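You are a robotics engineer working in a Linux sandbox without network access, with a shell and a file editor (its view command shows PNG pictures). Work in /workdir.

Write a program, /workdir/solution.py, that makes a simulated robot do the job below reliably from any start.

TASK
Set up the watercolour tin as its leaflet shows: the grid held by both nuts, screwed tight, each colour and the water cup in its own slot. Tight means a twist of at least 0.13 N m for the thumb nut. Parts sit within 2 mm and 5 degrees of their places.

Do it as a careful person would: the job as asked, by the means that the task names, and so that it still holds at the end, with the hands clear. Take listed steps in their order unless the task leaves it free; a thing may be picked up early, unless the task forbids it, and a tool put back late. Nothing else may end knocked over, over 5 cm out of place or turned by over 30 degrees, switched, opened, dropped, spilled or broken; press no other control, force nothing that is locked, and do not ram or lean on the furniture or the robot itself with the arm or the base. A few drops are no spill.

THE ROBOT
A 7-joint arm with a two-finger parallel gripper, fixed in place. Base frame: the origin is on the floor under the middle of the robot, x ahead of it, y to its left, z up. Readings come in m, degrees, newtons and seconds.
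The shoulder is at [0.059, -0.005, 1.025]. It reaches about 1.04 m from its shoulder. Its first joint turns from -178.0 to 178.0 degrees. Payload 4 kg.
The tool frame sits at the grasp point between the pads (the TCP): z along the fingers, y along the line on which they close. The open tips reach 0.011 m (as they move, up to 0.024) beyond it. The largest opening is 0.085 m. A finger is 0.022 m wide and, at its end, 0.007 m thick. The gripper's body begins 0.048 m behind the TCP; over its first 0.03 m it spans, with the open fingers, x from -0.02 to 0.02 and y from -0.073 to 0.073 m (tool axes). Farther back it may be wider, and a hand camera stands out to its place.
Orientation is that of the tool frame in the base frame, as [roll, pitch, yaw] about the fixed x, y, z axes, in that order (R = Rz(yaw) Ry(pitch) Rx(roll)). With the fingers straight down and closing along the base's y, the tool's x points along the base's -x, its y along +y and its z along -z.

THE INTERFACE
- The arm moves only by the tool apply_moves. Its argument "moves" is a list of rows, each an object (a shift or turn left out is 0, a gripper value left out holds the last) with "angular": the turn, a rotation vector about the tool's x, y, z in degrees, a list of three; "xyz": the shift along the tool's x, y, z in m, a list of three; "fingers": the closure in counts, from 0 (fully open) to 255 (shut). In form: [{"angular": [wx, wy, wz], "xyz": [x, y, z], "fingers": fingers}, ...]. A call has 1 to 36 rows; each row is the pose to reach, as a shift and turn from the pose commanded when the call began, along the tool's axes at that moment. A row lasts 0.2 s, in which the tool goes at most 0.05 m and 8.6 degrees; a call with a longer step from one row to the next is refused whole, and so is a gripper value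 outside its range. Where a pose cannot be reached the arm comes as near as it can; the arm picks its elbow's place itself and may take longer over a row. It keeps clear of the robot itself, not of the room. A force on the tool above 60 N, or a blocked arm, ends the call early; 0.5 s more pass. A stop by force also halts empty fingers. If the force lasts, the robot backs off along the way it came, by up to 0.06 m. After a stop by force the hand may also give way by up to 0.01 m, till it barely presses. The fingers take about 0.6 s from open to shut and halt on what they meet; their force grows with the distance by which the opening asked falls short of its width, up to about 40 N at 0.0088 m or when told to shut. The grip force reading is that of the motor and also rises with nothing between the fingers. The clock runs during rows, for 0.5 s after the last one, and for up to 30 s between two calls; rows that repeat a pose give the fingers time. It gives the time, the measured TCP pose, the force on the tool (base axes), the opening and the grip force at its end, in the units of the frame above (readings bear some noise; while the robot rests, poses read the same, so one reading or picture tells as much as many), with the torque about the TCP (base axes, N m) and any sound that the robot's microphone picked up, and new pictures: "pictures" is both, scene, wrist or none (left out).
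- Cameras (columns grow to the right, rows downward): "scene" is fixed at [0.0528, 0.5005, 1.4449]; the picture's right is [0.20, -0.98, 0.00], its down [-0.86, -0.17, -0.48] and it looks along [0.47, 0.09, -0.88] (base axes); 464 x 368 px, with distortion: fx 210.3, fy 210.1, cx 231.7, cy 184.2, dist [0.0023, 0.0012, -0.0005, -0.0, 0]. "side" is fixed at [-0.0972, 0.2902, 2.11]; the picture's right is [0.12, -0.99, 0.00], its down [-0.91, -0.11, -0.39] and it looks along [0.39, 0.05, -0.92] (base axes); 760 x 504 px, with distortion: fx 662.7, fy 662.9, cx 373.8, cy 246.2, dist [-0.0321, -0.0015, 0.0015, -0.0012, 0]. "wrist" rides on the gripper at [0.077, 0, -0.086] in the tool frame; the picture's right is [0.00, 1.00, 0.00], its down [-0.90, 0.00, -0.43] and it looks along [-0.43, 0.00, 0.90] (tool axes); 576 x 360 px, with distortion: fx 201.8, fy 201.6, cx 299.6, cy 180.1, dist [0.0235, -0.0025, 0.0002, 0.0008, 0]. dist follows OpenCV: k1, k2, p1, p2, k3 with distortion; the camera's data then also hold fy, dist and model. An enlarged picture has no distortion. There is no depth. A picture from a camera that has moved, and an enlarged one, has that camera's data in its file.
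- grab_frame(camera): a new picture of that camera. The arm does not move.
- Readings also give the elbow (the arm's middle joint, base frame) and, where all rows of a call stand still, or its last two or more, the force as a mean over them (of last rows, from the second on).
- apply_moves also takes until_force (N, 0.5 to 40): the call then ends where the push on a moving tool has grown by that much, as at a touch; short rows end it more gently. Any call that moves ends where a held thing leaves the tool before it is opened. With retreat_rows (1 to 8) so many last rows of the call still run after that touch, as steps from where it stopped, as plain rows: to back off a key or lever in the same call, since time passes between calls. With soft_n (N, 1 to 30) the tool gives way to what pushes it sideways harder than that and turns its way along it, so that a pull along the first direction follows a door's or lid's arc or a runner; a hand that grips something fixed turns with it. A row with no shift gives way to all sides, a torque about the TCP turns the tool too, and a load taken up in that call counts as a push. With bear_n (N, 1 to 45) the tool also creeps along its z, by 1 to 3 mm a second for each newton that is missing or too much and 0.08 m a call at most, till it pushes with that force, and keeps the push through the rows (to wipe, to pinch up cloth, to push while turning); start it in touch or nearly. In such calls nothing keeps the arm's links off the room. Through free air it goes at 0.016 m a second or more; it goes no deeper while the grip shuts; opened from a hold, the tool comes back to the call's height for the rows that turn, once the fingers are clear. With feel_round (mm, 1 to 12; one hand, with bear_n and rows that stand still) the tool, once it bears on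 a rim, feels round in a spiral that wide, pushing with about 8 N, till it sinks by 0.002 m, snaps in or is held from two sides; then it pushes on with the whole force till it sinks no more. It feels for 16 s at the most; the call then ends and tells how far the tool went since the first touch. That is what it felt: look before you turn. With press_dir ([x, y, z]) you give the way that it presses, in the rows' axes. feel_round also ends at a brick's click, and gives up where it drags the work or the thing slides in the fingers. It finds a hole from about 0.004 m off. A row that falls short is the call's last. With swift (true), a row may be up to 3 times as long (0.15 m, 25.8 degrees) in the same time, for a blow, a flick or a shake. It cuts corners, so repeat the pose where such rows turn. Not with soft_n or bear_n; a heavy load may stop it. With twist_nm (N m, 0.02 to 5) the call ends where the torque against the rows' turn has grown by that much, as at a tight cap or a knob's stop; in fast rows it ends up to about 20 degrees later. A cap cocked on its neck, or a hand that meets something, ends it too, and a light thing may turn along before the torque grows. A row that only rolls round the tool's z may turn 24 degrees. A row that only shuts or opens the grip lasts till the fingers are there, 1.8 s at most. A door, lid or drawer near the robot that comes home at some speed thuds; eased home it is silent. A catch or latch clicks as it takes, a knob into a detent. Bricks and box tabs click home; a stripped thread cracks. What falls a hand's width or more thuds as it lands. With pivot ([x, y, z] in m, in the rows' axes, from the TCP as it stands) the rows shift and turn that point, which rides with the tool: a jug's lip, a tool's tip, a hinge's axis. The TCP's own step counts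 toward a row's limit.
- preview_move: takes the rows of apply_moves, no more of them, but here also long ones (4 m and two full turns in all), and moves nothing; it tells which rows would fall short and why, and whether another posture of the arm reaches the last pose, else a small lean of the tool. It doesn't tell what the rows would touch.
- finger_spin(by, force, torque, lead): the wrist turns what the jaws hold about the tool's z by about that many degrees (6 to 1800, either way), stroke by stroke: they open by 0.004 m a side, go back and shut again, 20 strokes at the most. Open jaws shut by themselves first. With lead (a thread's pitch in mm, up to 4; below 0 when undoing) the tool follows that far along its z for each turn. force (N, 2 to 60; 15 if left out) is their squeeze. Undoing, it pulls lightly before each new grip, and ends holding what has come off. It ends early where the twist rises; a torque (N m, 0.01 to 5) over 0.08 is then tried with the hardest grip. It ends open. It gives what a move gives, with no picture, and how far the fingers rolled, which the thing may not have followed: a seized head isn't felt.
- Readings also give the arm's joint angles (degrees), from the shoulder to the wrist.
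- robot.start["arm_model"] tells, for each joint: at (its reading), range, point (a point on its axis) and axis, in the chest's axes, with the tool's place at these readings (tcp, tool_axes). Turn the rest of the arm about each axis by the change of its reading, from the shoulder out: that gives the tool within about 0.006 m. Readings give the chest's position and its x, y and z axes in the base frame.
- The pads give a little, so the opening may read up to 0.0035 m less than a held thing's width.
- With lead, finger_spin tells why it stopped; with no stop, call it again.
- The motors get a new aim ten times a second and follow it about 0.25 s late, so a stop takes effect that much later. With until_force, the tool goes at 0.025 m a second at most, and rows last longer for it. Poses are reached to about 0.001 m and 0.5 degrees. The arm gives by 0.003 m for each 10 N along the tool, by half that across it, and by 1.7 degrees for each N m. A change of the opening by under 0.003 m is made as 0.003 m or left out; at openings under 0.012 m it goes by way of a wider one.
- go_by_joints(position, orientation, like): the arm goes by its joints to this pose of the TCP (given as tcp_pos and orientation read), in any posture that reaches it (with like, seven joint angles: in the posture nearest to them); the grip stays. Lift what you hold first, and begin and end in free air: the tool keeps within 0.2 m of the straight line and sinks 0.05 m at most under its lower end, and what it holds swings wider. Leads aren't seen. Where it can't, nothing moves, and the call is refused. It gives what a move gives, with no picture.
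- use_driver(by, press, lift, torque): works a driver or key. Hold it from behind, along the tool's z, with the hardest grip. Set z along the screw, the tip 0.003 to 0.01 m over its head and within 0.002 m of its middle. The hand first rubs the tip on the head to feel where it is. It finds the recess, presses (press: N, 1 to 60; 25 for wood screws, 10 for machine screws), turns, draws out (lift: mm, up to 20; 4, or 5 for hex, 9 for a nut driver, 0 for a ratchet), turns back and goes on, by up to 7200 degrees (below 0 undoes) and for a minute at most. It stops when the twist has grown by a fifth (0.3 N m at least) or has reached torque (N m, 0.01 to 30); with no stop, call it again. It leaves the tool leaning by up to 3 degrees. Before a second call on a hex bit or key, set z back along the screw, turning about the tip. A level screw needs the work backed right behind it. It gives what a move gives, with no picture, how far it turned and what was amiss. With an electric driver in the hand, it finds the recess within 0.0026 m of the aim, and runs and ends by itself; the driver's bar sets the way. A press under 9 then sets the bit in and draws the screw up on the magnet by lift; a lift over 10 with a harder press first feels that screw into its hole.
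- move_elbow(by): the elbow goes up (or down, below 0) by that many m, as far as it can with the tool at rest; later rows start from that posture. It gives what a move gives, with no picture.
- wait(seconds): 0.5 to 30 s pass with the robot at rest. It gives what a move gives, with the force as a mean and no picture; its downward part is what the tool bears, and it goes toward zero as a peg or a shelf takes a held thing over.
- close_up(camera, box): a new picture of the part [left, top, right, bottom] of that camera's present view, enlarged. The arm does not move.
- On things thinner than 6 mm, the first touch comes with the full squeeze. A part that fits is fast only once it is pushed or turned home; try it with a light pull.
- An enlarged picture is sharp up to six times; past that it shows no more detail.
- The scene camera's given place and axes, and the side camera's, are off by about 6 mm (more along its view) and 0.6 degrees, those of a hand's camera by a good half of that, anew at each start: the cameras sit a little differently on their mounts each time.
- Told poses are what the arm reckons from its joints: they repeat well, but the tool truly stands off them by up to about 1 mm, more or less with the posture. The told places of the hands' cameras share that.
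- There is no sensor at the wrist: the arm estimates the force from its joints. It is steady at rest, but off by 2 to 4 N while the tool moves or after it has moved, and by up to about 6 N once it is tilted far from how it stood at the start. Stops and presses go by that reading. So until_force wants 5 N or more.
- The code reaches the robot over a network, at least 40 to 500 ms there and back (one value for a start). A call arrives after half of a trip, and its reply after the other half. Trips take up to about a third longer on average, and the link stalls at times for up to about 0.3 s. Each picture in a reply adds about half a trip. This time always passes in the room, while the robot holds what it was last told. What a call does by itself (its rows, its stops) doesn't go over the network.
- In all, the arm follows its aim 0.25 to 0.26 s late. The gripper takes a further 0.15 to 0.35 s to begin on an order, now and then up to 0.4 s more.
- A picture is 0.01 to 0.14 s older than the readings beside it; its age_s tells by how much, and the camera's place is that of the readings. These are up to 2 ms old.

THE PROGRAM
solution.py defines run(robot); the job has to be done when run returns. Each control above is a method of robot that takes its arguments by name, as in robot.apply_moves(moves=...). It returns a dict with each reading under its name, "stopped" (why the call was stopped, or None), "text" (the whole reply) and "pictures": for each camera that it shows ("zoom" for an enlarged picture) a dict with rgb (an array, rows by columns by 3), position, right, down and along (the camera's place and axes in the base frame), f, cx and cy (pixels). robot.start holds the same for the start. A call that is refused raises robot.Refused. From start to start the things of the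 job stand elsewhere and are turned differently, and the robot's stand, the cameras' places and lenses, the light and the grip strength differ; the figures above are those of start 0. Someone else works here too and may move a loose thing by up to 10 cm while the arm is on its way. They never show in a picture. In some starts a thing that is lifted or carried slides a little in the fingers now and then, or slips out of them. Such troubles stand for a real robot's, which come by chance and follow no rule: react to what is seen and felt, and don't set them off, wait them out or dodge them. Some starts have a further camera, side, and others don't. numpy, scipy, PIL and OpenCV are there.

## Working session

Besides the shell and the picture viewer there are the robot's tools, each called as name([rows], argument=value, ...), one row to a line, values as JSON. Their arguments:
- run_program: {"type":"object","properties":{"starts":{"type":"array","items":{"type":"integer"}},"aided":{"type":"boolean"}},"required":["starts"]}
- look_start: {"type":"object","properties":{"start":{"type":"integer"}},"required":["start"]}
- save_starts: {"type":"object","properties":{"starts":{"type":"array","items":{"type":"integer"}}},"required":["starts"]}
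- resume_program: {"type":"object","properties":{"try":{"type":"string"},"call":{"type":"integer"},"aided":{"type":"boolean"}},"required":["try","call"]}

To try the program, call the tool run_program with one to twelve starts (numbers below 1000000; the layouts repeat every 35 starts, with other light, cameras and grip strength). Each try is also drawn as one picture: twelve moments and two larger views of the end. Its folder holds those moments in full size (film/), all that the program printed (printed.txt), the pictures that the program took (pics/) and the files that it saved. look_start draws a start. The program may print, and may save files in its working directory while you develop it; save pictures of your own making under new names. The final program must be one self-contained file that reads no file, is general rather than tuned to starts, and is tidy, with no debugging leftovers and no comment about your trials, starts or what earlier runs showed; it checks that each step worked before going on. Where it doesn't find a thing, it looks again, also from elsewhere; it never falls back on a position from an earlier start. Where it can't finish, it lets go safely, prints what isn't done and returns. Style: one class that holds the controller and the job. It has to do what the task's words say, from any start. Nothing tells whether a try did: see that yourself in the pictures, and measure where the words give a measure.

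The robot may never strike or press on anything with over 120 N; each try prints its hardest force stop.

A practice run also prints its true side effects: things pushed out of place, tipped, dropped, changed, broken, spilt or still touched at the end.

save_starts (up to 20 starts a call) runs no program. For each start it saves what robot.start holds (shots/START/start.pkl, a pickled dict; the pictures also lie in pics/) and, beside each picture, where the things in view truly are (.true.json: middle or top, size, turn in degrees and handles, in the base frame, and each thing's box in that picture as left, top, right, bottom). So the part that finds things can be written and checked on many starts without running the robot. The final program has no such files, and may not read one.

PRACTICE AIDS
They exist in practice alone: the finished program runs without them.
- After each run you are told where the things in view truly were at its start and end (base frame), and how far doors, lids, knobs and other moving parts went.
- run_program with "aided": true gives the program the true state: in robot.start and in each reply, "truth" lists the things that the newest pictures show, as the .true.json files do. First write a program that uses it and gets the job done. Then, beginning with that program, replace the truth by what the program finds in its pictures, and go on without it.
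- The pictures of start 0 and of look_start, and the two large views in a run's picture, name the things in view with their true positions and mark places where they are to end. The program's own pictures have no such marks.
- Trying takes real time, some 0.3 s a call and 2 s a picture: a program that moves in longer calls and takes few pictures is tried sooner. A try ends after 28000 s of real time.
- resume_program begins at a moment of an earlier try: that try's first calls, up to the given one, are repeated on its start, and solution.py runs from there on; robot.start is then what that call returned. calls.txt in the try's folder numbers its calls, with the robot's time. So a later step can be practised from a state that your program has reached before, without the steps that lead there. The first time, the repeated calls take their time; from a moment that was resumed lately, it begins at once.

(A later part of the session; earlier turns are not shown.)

View /workdir/view/m1.png

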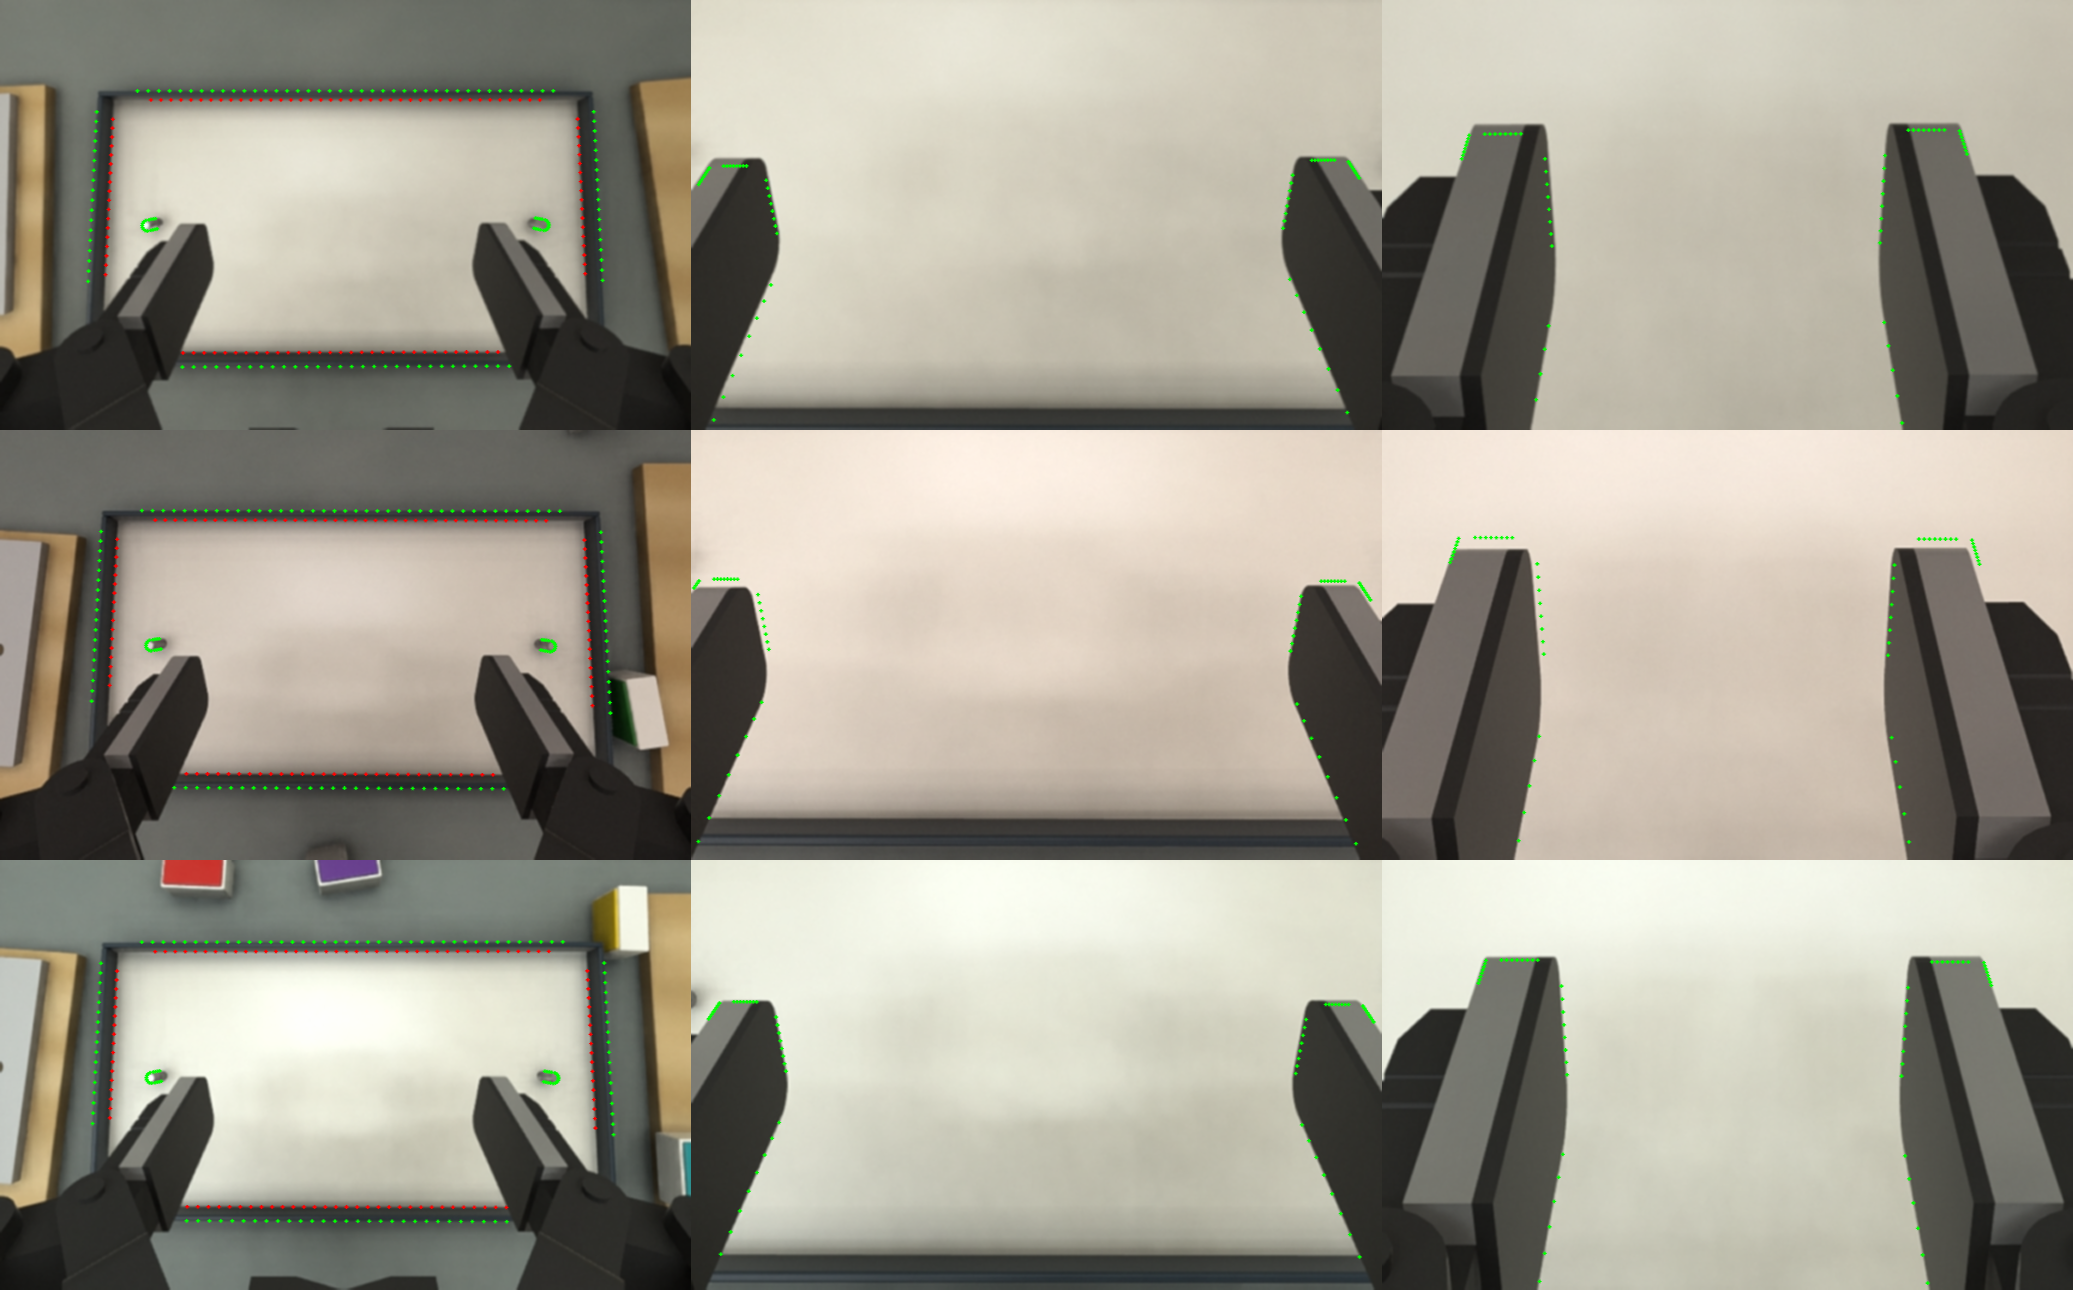

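```bash
cd /workdir; ls; ls src dev tools runs; wc -l src/*.py dev/*.py tools/*.py; cat src/a_geom.py src/b_shapes.py
```

```text
__pycache__
dev
pics
runs
shots
solution.py
src
start0
tools
view
dev:
base.py
debug.py
e1.py
e2.py
e3.py
e4.py
e5.py
m1.py
m2.py

runs:
002_start1
004_start0
005_start1
005_start1003
005_start29
005_start37
005_start60
005_start8
006_start0
007_start6
008_start16
008_start20
008_start22
008_start29
008_start4
008_start8
009_start0
010_start0
011_start0
012_start0
013_start13
013_start17
013_start2
013_start21
013_start28
013_start9

src:
a_geom.py
b_shapes.py
c_fit.py
d_find.py
e_hand.py
f_grip.py
g_search.py
y_job.py

tools:
build.sh
dims.py
dims2.py
dims3.py
lay.py
lib.py
mont.py
rect.py
summ.py
t1.py
t2.py
t3.py
t4.py
t5.py
tfind.py
truth.py
    93 src/a_geom.py
   120 src/b_shapes.py
   129 src/c_fit.py
   154 src/d_find.py
    86 src/e_hand.py
    55 src/f_grip.py
   155 src/g_search.py
   430 src/y_job.py
    46 dev/base.py
    61 dev/debug.py
    25 dev/e1.py
    42 dev/e2.py
    33 dev/e3.py
    22 dev/e4.py
     9 dev/e5.py
    17 dev/m1.py
     6 dev/m2.py
    68 tools/dims.py
    35 tools/dims2.py
    68 tools/dims3.py
    18 tools/lay.py
    18 tools/lib.py
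    15 tools/mont.py
    15 tools/rect.py
    11 tools/summ.py
     9 tools/t1.py
    16 tools/t2.py
    23 tools/t3.py
    22 tools/t4.py
    11 tools/t5.py
    25 tools/tfind.py
     9 tools/truth.py
  1846 total
import functools
import itertools
from types import SimpleNamespace as Rec

import cv2
import numpy as np
from scipy.spatial.transform import Rotation

X, Y, Z = np.eye(3)


# ---------------------------------------------------------------- poses (4 x 4, metres, degrees)

def shift(x=0.0, y=0.0, z=0.0):
    pose = np.eye(4)
    pose[:3, 3] = x, y, z
    return pose


def turn(axis, degrees=1.0):
    pose = np.eye(4)
    pose[:3, :3] = cv2.Rodrigues(np.radians(np.asarray(axis, float) * degrees))[0]
    return pose


def placed(pose, point):
    """The orientation of pose, at another point."""
    pose = pose.copy()
    pose[:3, 3] = point
    return pose


def nudged(pose, change):
    """Pose shifted by change[:3] (mm) and turned about its own origin by change[3:] (degrees), in base axes."""
    return placed(turn(change[3:]) @ pose, pose[:3, 3] + np.asarray(change[:3]) / 1000)


def inverse(pose):
    return placed(np.pad(pose[:3, :3].T, (0, 1)) + np.diag([0, 0, 0, 1.0]), -pose[:3, :3].T @ pose[:3, 3])


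def mapped(pose, points):
    return np.asarray(points) @ pose[:3, :3].T + pose[:3, 3]


def unit(v):
    return v / (np.linalg.norm(v, axis=-1, keepdims=True) + 1e-12)


def rotation_vector(pose):
    return Rotation.from_matrix(pose[:3, :3]).as_rotvec(degrees=True)


def angle_between(a, b):
    return np.degrees(np.arccos(np.clip(unit(a) @ unit(b), -1, 1)))


def heading(v):
    return np.degrees(np.arctan2(v[1], v[0]))


def wrapped(degrees):
    return (degrees + 180) % 360 - 180


def aligning(a, b):
    """The smallest turn that takes direction a to direction b."""
    return turn(unit(np.cross(a, b)), angle_between(a, b))


def pointing_down(yaw, pitch=0.0):
    """Tool orientation with the camera towards yaw; a positive pitch swings the fingers that way, too."""
    return turn(Z, yaw) @ turn(X, 180) @ turn(Y, pitch)


def block(pose, size):
    return Rec(pose=pose, back=inverse(pose), half=np.asarray(size) / 2)


def distance_to(solid, points):
    """Signed distance from points to a block."""
    excess = np.abs(mapped(solid.back, points)) - solid.half
    return np.linalg.norm(np.maximum(excess, 0), axis=-1) + np.minimum(excess.max(-1), 0)


def hidden_by(solid, eye, points):
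    """Which of the points a block hides from the eye."""
    start = mapped(solid.back, eye)
    ray = mapped(solid.back, points) - start + 1e-12
    a, b = (-solid.half - start) / ray, (solid.half - start) / ray
    enter, leave = np.minimum(a, b).max(-1), np.maximum(a, b).min(-1)
    return (enter < leave) & (enter < 1) & (leave > 0)


# ---------------------------------------------------------------- edge models
# A model is a table with a row per edge point: place, normals of the two faces that meet there, kind, tone.
# Tone tells whether the thing is lighter (1) or darker (-1) than what lies behind it, 0 if that varies.

CONVEX, CONCAVE, OUTLINE = 0, 1, 2


def edge_rows(points, first, second, kind, tone):
    points = np.asarray(points, float)
    columns = [points, first, second, [kind], [tone]]
    return np.hstack([np.broadcast_to(c, (len(points), np.shape(c)[-1])) for c in columns])


def rectangle_edges(centre, size, count, face=Z, wall=1, kind=CONVEX, tone=0):
    """A level rectangle where a face meets walls that look outward (wall 1) or inward (-1)."""
    rows = []
    for (out, along), sign in itertools.product(((0, 1), (1, 0)), (1, -1)):
        steps = np.linspace(-0.42, 0.42, count[along])[:, None] * size[along] * np.eye(3)[along]
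        normal = sign * np.eye(3)[out]
        rows.append(edge_rows(np.add(centre, normal * size[out] / 2 + steps), face, wall * normal, kind, tone))
    return np.vstack(rows)


def box_edges(centre, size, count, kind=CONVEX, tone=0):
    rows = [rectangle_edges(centre + s * Z * size[2] / 2, size, count, s * Z, 1, kind, tone) for s in (1, -1)]
    for a, b in itertools.product((1, -1), repeat=2):
        steps = np.linspace(-0.38, 0.38, count[2])[:, None] * size[2] * Z
        rows.append(edge_rows(centre + steps + (a * size[0] / 2, b * size[1] / 2, 0), a * X, b * Y, kind, tone))
    return np.vstack(rows)


def spokes(count, phase=0.0):
    angles = 2 * np.pi * (np.arange(count) + phase) / count
    return np.c_[np.cos(angles), np.sin(angles), np.zeros(count)]


def circle_edges(centre, diameter, count, face=Z, wall=1, kind=CONVEX, tone=0):
    return edge_rows(centre + spokes(count) * diameter / 2, face, wall * spokes(count), kind, tone)


def barrel_edges(centre, diameter, heights, tone=0):
    return np.vstack([edge_rows(centre + spokes(48) * diameter / 2 + h * Z, spokes(48, -0.5), spokes(48, 0.5),
                                OUTLINE, tone) for h in heights])


# ---------------------------------------------------------------- the kit
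# Tin and grid: origin under their middle, x to the right and y away from the robot. Small parts: origin in the middle.

FLOOR, RIM, STUD_TOP, STUD_X = 0.004, 0.0142, 0.016, 0.108
PLATE, RIB_TOP, RIB_X = 0.006, 0.022, 0.0575
BOARD, BOARD_SIZES = 0.009, ((0.24, 0.27), (0.28, 0.2))
ROWS = ((0.035, ("yellow", "orange", "red", "pink", "purple")), (-0.035, ("blue", "teal", "green", "brown", "black")))
SLOTS = {colour: (0.034 * (k - 2), y) for y, colours in ROWS for k, colour in enumerate(colours)}


def tin_model():
    outer, inner = (0.28, 0.15), (0.2742, 0.1442)
    edges = [rectangle_edges(RIM * Z, outer, (40, 24), Z, 1, OUTLINE, -1),
             rectangle_edges(0 * Z, outer, (40, 24), -Z, 1, OUTLINE, -1),
             rectangle_edges(RIM * Z, inner, (40, 24), Z, -1, OUTLINE, -1),
             rectangle_edges(FLOOR * Z, inner, (40, 24), Z, -1, CONCAVE, 1)]
    for stud in (STUD_X * X, -STUD_X * X):
        edges += [circle_edges(stud + STUD_TOP * Z, 0.0059, 16, Z, 1, OUTLINE, -1),
                  barrel_edges(stud, 0.0059, np.linspace(0.007, 0.014, 4), -1)]
    return Rec(name="tin", edges=np.vstack(edges), solids=[], size=np.array([*outer, RIM]))


def grid_model():
    edges = [rectangle_edges(PLATE * Z, (0.25, 0.122), (40, 20), tone=1),
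             rectangle_edges(PLATE * Z, (0.0512, 0.0232), (10, 5), wall=-1, tone=1)]
    edges += [rectangle_edges((x, y, PLATE), (0.0232, 0.0372), (5, 8), wall=-1, tone=1) for x, y in SLOTS.values()]
    edges += [circle_edges((s * STUD_X, 0, PLATE), 0.007, 12, wall=-1, tone=1) for s in (1, -1)]
    ribs = [block(shift(s * RIB_X, 0, RIB_TOP / 2), (0.034, 0.004, RIB_TOP)) for s in (1, -1)]
    return Rec(name="grid", edges=np.vstack(edges), solids=ribs, size=np.array([0.25, 0.122, PLATE]))


def pan_model():
    body, centre = np.array([0.022, 0.0361, 0.0147]), -0.00115 * Z
    shell = box_edges(centre, body, (6, 10, 4), tone=1)
    paint = box_edges(0.007 * Z, (0.0192, 0.0334, 0.0016), (6, 10, 1), OUTLINE, -1)
    return Rec(name="pan", edges=np.vstack([shell, paint]), solids=[block(shift(*centre), body - 2e-4)],
               size=np.array([0.022, 0.036, 0.017]), tip_depth=0.0, outline=box_edges(centre, body, (4, 6, 3), tone=1))


def cup_model():
    size = np.array([0.05, 0.022, 0.028])
    edges = [box_edges(0 * Z, size, (12, 6, 6), tone=1), rectangle_edges(0.014 * Z, (0.0443, 0.0163), (12, 6), wall=-1, tone=1)]
    return Rec(name="cup", edges=np.vstack(edges), solids=[block(shift(), size - 2e-4)],
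               size=size, tip_depth=-0.005, outline=box_edges(0 * Z, size, (7, 4, 4), tone=1))


def nut_model():
    rims = [circle_edges(s * 0.007 * Z, 0.0218, 32, s * Z) for s in (1, -1)]
    bores = [circle_edges(s * 0.007 * Z, 0.0071, 14, s * Z, -1) for s in (1, -1)]
    edges = np.vstack(rims + bores + [barrel_edges(0 * Z, 0.0218, np.linspace(-0.0045, 0.0045, 5))])
    return Rec(name="nut", edges=edges, solids=[block(shift(), (0.015, 0.015, 0.0136))],
               size=np.array([0.022, 0.022, 0.014]), tip_depth=0.0035, outline=np.vstack(rims)[::2])


def leaflet_model():
    """The printed face of the tent card; origin in the middle of its foot."""
    face = rectangle_edges(0.14 * Y, (0.42, 0.28), (40, 30), tone=1)
    lean = turn(X, 70)
    face[:, :9] = np.hstack([mapped(lean, face[:, k:k + 3]) for k in (0, 3, 6)])
    return Rec(name="leaflet", edges=face, solids=[], slab=lean @ shift(0, 0.14, -0.02))


TIN, GRID, PAN, CUP, NUT, LEAFLET = tin_model(), grid_model(), pan_model(), cup_model(), nut_model(), leaflet_model()


def corners(model):
    if model is NUT:
        return np.vstack([spokes(16) * 0.011 + s * 0.007 * Z for s in (1, -1)])
    return np.array(list(itertools.product((-0.5, 0.5), repeat=3))) * model.size


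def lowest(model, pose):
    return mapped(pose, corners(model))[:, 2].min()
```

```bash
cd /workdir; cat src/c_fit.py src/d_find.py
```

```text
# ---------------------------------------------------------------- fitting models to pictures

def pixels(view, points):
    """Where points given in the camera's axes show in the picture."""
    return points[..., :2] / np.maximum(points[..., 2:], 1e-3) * view.f + view.centre


def in_picture(view, uv, margin=2):
    size = np.array(view.rgb.shape[1::-1])
    return np.all((uv >= margin) & (uv <= size - 1 - margin), axis=-1)


def sampled(image, uv):
    return cv2.remap(image, uv.astype(np.float32), None, cv2.INTER_LINEAR, borderMode=cv2.BORDER_REPLICATE)


def visible_edges(view, model, pose, blockers=()):
    """The model's edge points that a view shows: body points, pixels, picture normals and contrast signs."""
    rows, eye = model.edges, mapped(inverse(pose), view.pose[:3, 3])
    sight = unit(eye - rows[:, :3])
    first, second = (sight * rows[:, 3:6]).sum(1), (sight * rows[:, 6:9]).sum(1)
    both, one = (first > 0) & (second > 0), (first > 0) != (second > 0)
    keep = np.choose(rows[:, 9].astype(int), [both | one, both, one])
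    for solid in model.solids:
        keep &= ~hidden_by(solid, eye, rows[:, :3])
    for solid in blockers:
        keep &= ~hidden_by(solid, view.pose[:3, 3], mapped(pose, rows[:, :3]))
    to_camera = inverse(view.pose) @ pose
    local = mapped(to_camera, rows[:, :3])
    uv = pixels(view, local)
    keep &= in_picture(view, uv) & (local[:, 2] > 0.02)
    rows, uv, both, first = rows[keep], uv[keep], both[keep], first[keep]
    points, n1, n2, tone = rows[:, :3], rows[:, 3:6], rows[:, 6:9], rows[:, 10]
    along = unit(pixels(view, mapped(to_camera, points + 1e-3 * unit(np.cross(n1, n2)))) - uv)
    normal = along[:, ::-1] * (1, -1)
    inward = np.where(both[:, None], (n1 - n2) * np.where(rows[:, 9:10] == CONCAVE, -1, 1), -n1 - n2)
    normal *= np.sign(((pixels(view, mapped(to_camera, points + 1e-4 * inward)) - uv) * normal).sum(1))[:, None]
    up1, up2 = n1 @ pose[2, :3], n2 @ pose[2, :3]
    crease = np.where((np.abs(up1 - up2) > 0.5) & (tone != 0), np.sign(up1 - up2), 0)
    outline = np.where((tone > 0) & (np.where(first > 0, up1, up2) < 0.7), 0, tone)
    return points, uv, normal, np.where(both, crease, outline)


def nearest_edges(view, uv, normal, sign, reach):
    """Offset along the normal (pixels) and strength (0 to 1) of the best picture edge within reach."""
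    if not len(uv):
        return np.zeros(0), np.zeros(0)
    step = max(0.5, reach / 14)
    offsets = step * np.arange(-np.ceil(reach / step) - 2, np.ceil(reach / step) + 3)
    line = uv[:, None] + offsets[None, :, None] * normal[:, None]
    across = normal[:, None, ::-1] * (1, -1)
    profile = sum(sampled(view.levels, line + k * across) for k in (-1.5, 0, 1.5)) / 3
    slope = (profile[:, 2:] - profile[:, :-2]) / min(2 * step, 2.5) / (profile.mean((1, 2), keepdims=True) + 25)
    response = np.where(sign[:, None] != 0, sign[:, None] * slope[..., 3], np.linalg.norm(slope[..., :3], axis=2) / 1.5)
    left, middle, right = response[:, :-2], response[:, 1:-1], response[:, 2:]
    offsets = offsets[2:-2]
    strength = np.where((middle >= left) & (middle > right) & (middle > 0), middle / (np.abs(middle) + 0.03), 0)
    best = np.argmax(strength * np.exp(-0.5 * (offsets / reach) ** 2), axis=1)
    left, middle, right, strength = (a[np.arange(len(uv)), best] for a in (left, middle, right, strength))
    return offsets[best] + step * np.clip(0.5 * (right - left) / (2 * middle - left - right + 1e-9), -1, 1), strength


def adjust(scene, spread, reaches, start=0.0):
    """Least-squares values for which the edges of scene(values) lie on the edges in its pictures.

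    scene gives a list of (view, model, pose, blockers); spread is how far each value may be from zero;
    reaches are the distances (mm) within which edges are sought, round by round."""
    spread = np.asarray(spread, float)
    values = np.zeros(len(spread)) + start
    for reach in reaches:
        pairs = []
        for view, model, pose, blockers in scene(values):
            points, uv, normal, sign = visible_edges(view, model, pose, blockers)
            span = max(1.5, reach * pixels_per_mm(view, pose[:3, 3]))
            offset, strength = nearest_edges(view, uv, normal, sign, span)
            pairs.append((points, uv + offset[:, None] * normal, normal, strength, np.full(len(uv), span / 3)))

        def residuals(at):
            return np.concatenate([((pixels(view, mapped(inverse(view.pose) @ pose, p[0])) - p[1]) * p[2]).sum(1)
                                   for (view, _, pose, _), p in zip(scene(at), pairs)])

        strength, scale = (np.concatenate([p[k] for p in pairs]) for k in (3, 4))
        error = residuals(values)
        slopes = np.stack([(residuals(values + 0.01 * e) - error) / 0.01 for e in np.eye(len(values))], axis=1)
        change = np.zeros(len(values))
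        for _ in range(4):
            weight = (strength / scale) ** 2 / (1 + ((error + slopes @ change) / scale) ** 2) ** 2
            change = -np.linalg.solve(slopes.T @ (weight[:, None] * slopes) + np.diag(spread ** -2),
                                      slopes.T @ (weight * error) + values / spread ** 2)
        values = values + change
    return values


def pixels_per_mm(view, point):
    return view.f / max(mapped(inverse(view.pose), point)[2], 0.05) / 1000


def agreement(view, model, pose, blockers=()):
    """How well the picture bears out the model's edges at a pose (0 to 1), and how many it shows."""
    _, uv, normal, sign = visible_edges(view, model, pose, blockers)
    span = max(1.3, 0.5 * pixels_per_mm(view, pose[:3, 3]))
    offset, strength = nearest_edges(view, uv, normal, sign, span)
    return np.sum(np.clip(2 * strength - 0.3, 0, 1) * np.exp(-(offset / span) ** 2)) / max(len(uv), 20), len(uv)


FREE = (8, 8, 8, 15, 15, 15)
LEVEL = (8, 8, 8, 0.01, 0.01, 8)
ON_TABLE = (8, 8, 0.3, 0.01, 0.01, 8)


def refined(view, model, pose, reaches, blockers=(), spread=FREE):
    values = adjust(lambda v: [(view, model, nudged(pose, v), blockers)], spread, reaches)
    return nudged(pose, values)


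def view_of(picture, mount=np.eye(4)):
    """A picture without distortion, with its camera's pose and the levels (colours, whiteness) that edges are sought in."""
    rgb, centre = np.ascontiguousarray(picture["rgb"]), np.array([picture["cx"], picture["cy"]])
    if "dist" in picture:
        lens = np.array([[picture["f"], 0, centre[0]], [0, picture["fy"], centre[1]], [0, 0, 1]])
        ideal = np.array([[picture["f"], 0, centre[0]], [0, picture["f"], centre[1]], [0, 0, 1]])
        rgb = cv2.undistort(rgb, lens, np.asarray(picture["dist"], float), None, ideal)
    pose = shift(*picture["position"])
    pose[:3, :3] = Rotation.from_matrix(np.c_[picture["right"], picture["down"], picture["along"]]).as_matrix()
    smooth = cv2.GaussianBlur(rgb.astype(np.float32), (0, 0), 0.7)
    levels = np.dstack([smooth, smooth.min(2)])
    return Rec(rgb=smooth, levels=levels, f=picture["f"], centre=centre, pose=pose @ mount)


# ---------------------------------------------------------------- recognising small parts

def shown_at(view, points):
    return pixels(view, mapped(inverse(view.pose), points))


def ground_point(view, uv, height):
    """Where the rays through pixels meet a level plane."""
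    flat = (np.asarray(uv, float) - view.centre) / view.f
    ray = np.concatenate([flat, np.ones_like(flat[..., :1])], axis=-1) @ view.pose[:3, :3].T
    return view.pose[:3, 3] + ray * (height - view.pose[2, 3]) / np.minimum(ray[..., 2:], -0.05)


def resting_turns(model):
    """Orientations in which a part may lie: on any face, flat or propped on an edge."""
    props = [turn(axis, angle) for axis in spokes(8) for angle in (15, 30)]
    if model is NUT:
        return np.array([np.eye(4)] + [turn(axis, angle) for axis in spokes(20) for angle in (18, 36, 55, 72, 90)])
    faces = [np.eye(4)] + props + [p @ face for face in (turn(X, 90), turn(Y, 90)) for p in [np.eye(4)] + props[::4]]
    return np.array([turn(Z, yaw) @ face for yaw in range(0, 180, 10) for face in faces])


def edge_maps(view, point):
    """Blurred edge strength around a point for eight directions, at 0.75 mm a pixel, as a small view."""
    zoom = 1 / (0.75 * pixels_per_mm(view, point))
    corner = shown_at(view, point) * zoom - 80
    source = cv2.GaussianBlur(view.rgb, (0, 0), 0.5 / zoom) if zoom < 0.8 else view.rgb
    patch = cv2.warpAffine(source, np.c_[zoom * np.eye(2), -corner], (160, 160), borderMode=cv2.BORDER_REPLICATE)
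    level = cv2.blur(patch.mean(2), (9, 9)) + 25
    gx, gy = (cv2.Scharr(patch, -1, *order) / 16 for order in ((1, 0), (0, 1)))
    maps = np.array([np.linalg.norm(gx * c + gy * s, axis=2) / level for c, s, _ in spokes(16)[:8]])
    maps = np.maximum(maps - np.roll(maps, 4, axis=0), 0)
    maps = [cv2.GaussianBlur(cv2.dilate(m / (m + 0.15), np.ones((2, 2))), (0, 0), 0.9) for m in maps]
    return Rec(maps=np.array(maps), f=view.f * zoom, centre=view.centre * zoom - corner)


def rough_poses(view, model, point, ground, count=10):
    """The likeliest poses of a part that shows near point and rests at about the height ground."""
    small, turns, rows = edge_maps(view, point), resting_turns(model), model.outline
    heights = ground - (turns[:, 2, :3] @ corners(model).T).min(1)
    centres = np.array([ground_point(view, shown_at(view, point), h) for h in heights])
    to_camera = view.pose[:3, :3].T @ turns[:, :3, :3]
    points, n1, n2 = (np.einsum("hij,nj->hni", to_camera, rows[:, k:k + 3]) for k in (0, 3, 6))
    points += mapped(inverse(view.pose), centres)[:, None]
    facing = [np.clip(-(unit(points) * n).sum(2) * 5, 0, 1) for n in (n1, n2)]
    weight = np.maximum(*facing) - 0.4 * np.minimum(*facing)
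    uv = pixels(small, points)
    along = pixels(small, points + 1e-3 * np.cross(n1, n2)) - uv
    weight *= np.linalg.norm(along, axis=2)
    bins = np.rint(np.arctan2(along[..., 0], -along[..., 1]) * 8 / np.pi).astype(int) % 8
    cells = np.clip(np.rint(uv).astype(int), 18, 141)
    offsets = np.array(list(itertools.product(range(-18, 19, 2), repeat=2)))
    index = (bins * 160 + cells[..., 1]) * 160 + cells[..., 0]
    flat, steps = small.maps.ravel(), offsets[:, 1] * 160 + offsets[:, 0]
    scores = np.array([w @ flat[i[:, None] + steps] / w.sum() for w, i in zip(weight, index)])
    poses = []
    for k in np.argsort(-scores.max(1))[:count]:
        moved = shown_at(view, centres[k]) + offsets[scores[k].argmax()] * view.f / small.f
        poses.append(placed(turns[k], ground_point(view, moved, heights[k])))
    return poses


def face_colours(view, pose, points, normals, blockers=()):
    """Colours of the surface points that the view shows."""
    points, normals = mapped(pose, points), np.broadcast_to(normals, np.shape(points)) @ pose[:3, :3].T
    uv = shown_at(view, points)
    keep = in_picture(view, uv) & ((unit(view.pose[:3, 3] - points) * normals).sum(1) > 0.15)
    for solid in blockers:
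        keep &= ~hidden_by(solid, view.pose[:3, 3], points)
    return sampled(view.rgb, uv[keep][None])[0] if keep.any() else np.zeros((0, 3))


def face_points(size, axis, sign):
    points = np.array(list(itertools.product((-0.33, -0.11, 0.11, 0.33), repeat=2)))
    return np.insert(points, axis, sign * 0.5, axis=1) * size


def saturation(rgb):
    return 1 - rgb.min(-1) / (rgb.max(-1) + 1e-6)


def face_border(size, axis, sign):
    """Points just inside the border of a box's face."""
    return np.insert(rectangle_edges(0 * Z, np.delete(size, axis) - 0.0014, (4, 4))[:, :2], axis, sign * size[axis] / 2, axis=1)


def looks_right(view, model, pose, blockers=()):
    """Share of the visible surface that has the part's own colour: brass, or plain white but for the top."""
    if model is NUT:
        ring = spokes(16)
        points = np.vstack([ring * 0.011, ring * 0.007 + 0.007 * Z, ring * 0.007 - 0.007 * Z])
        rgb = face_colours(view, pose, points, np.vstack([ring, ring * 0 + Z, ring * 0 - Z]), blockers)
        good = (saturation(rgb / view.white) > 0.45) & (rgb[:, 0] > 0.85 * rgb[:, 1]) & (rgb[:, 1] > 0.45 * rgb[:, 0])
        return np.append(good, True).mean()
    body, shares, weights = model.solids[0], [1.0], [0.01]
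    pose, size = pose @ body.pose, 2 * body.half
    for axis, sign in itertools.product(range(3), (1, -1)):
        normal = sign * np.eye(3)[axis]
        rgb, border = (face_colours(view, pose, points(size, axis, sign), normal, blockers) for points in (face_points, face_border))
        if len(rgb) and len(border):
            plain = (saturation(rgb / view.white) < 0.36) & (rgb.min(1) > 0.72 * np.percentile(border.min(1), 70)) & (rgb.max(1) > 40)
            shares.append(plain.mean() if (axis, sign) != (2, 1) else 1 - plain.mean() * (0.6 if model is PAN else 0.2))
            weights.append(len(rgb) * unit(view.pose[:3, 3] - pose[:3, 3]) @ pose[:3, :3] @ normal)
    return np.average(shares, weights=weights)


def judged(view, model, pose, blockers=()):
    """A sighting of a part, with a score from 0 to 1."""
    score = agreement(view, model, pose, blockers)[0] * (0.3 + 0.7 * looks_right(view, model, pose, blockers))
    return Rec(model=model, pose=pose, score=score, paint=paint_of(view, pose, blockers) if model is PAN else None)


def polished(view, model, pose, blockers=()):
    """The best fit from a rough pose, which may have the part the wrong way up."""
    shell = Rec(edges=model.outline, solids=[])
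    pose = refined(view, shell, pose, (2, 1.5, 1), blockers, (5, 5, 3, 12, 12, 12))
    flipped = pose @ turn(X, 180) @ shift(z=0.0023 if model is PAN else 0)
    return max((judged(view, model, refined(view, model, p, (1, 0.7, 0.5), blockers, (5, 5, 3, 10, 10, 10)), blockers)
                for p in ((pose,) if model is NUT else (pose, flipped))), key=lambda s: s.score)


def recognise(view, point, ground, models=(PAN, CUP, NUT), blockers=(), guess=None):
    """The part that best explains the picture near a point."""
    sightings = [polished(view, model, pose, blockers)
                 for model in models for pose in rough_poses(view, model, point, ground) + [guess] if pose is not None]
    for sighting in sightings:
        sighting.score *= 1 - np.clip((abs(lowest(sighting.model, sighting.pose) - ground) - 0.012) / 0.03, 0, 1)
    best = max(sightings, key=lambda s: s.score)
    if best.model is NUT and best.pose[2, 2] < 0:
        best.pose = best.pose @ turn(X, 180)
    return best


def paint_of(view, pose, blockers=()):
    """Colour of a pan's paint against the white of its shell, and how much of the paint shows."""
    rgb = face_colours(view, pose, face_points((0.019, 0.033, 0.016), 2, 1), Z, blockers)
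    share = 1.0
    if not len(rgb):
        rim = rectangle_edges(0.0071 * Z, (0.0192, 0.0334), (5, 8))
        rgb, share = face_colours(view, pose, rim[:, :3], rim[:, 6:9], list(blockers) + [block(pose @ shift(z=-0.00115), (0.022, 0.036, 0.0147))]), 0.3
    if len(rgb) < 3:
        return Rec(rgb=np.ones(3), share=0.0)
    return Rec(rgb=np.median(rgb, axis=0) / view.white, share=share)



def settled(model, pose, ground):
    """The pose that a part let go on level ground falls into."""
    axes = np.vstack([pose[:3, :3].T, -pose[:3, :3].T])
    if model is NUT:
        axes = np.vstack([axes[[2, 5]], unit(Z - axes[2] * axes[2, 2])])
    pose = placed(aligning(axes[axes[:, 2].argmax()], Z) @ pose, pose[:3, 3])
    return shift(z=ground - lowest(model, pose)) @ pose
```

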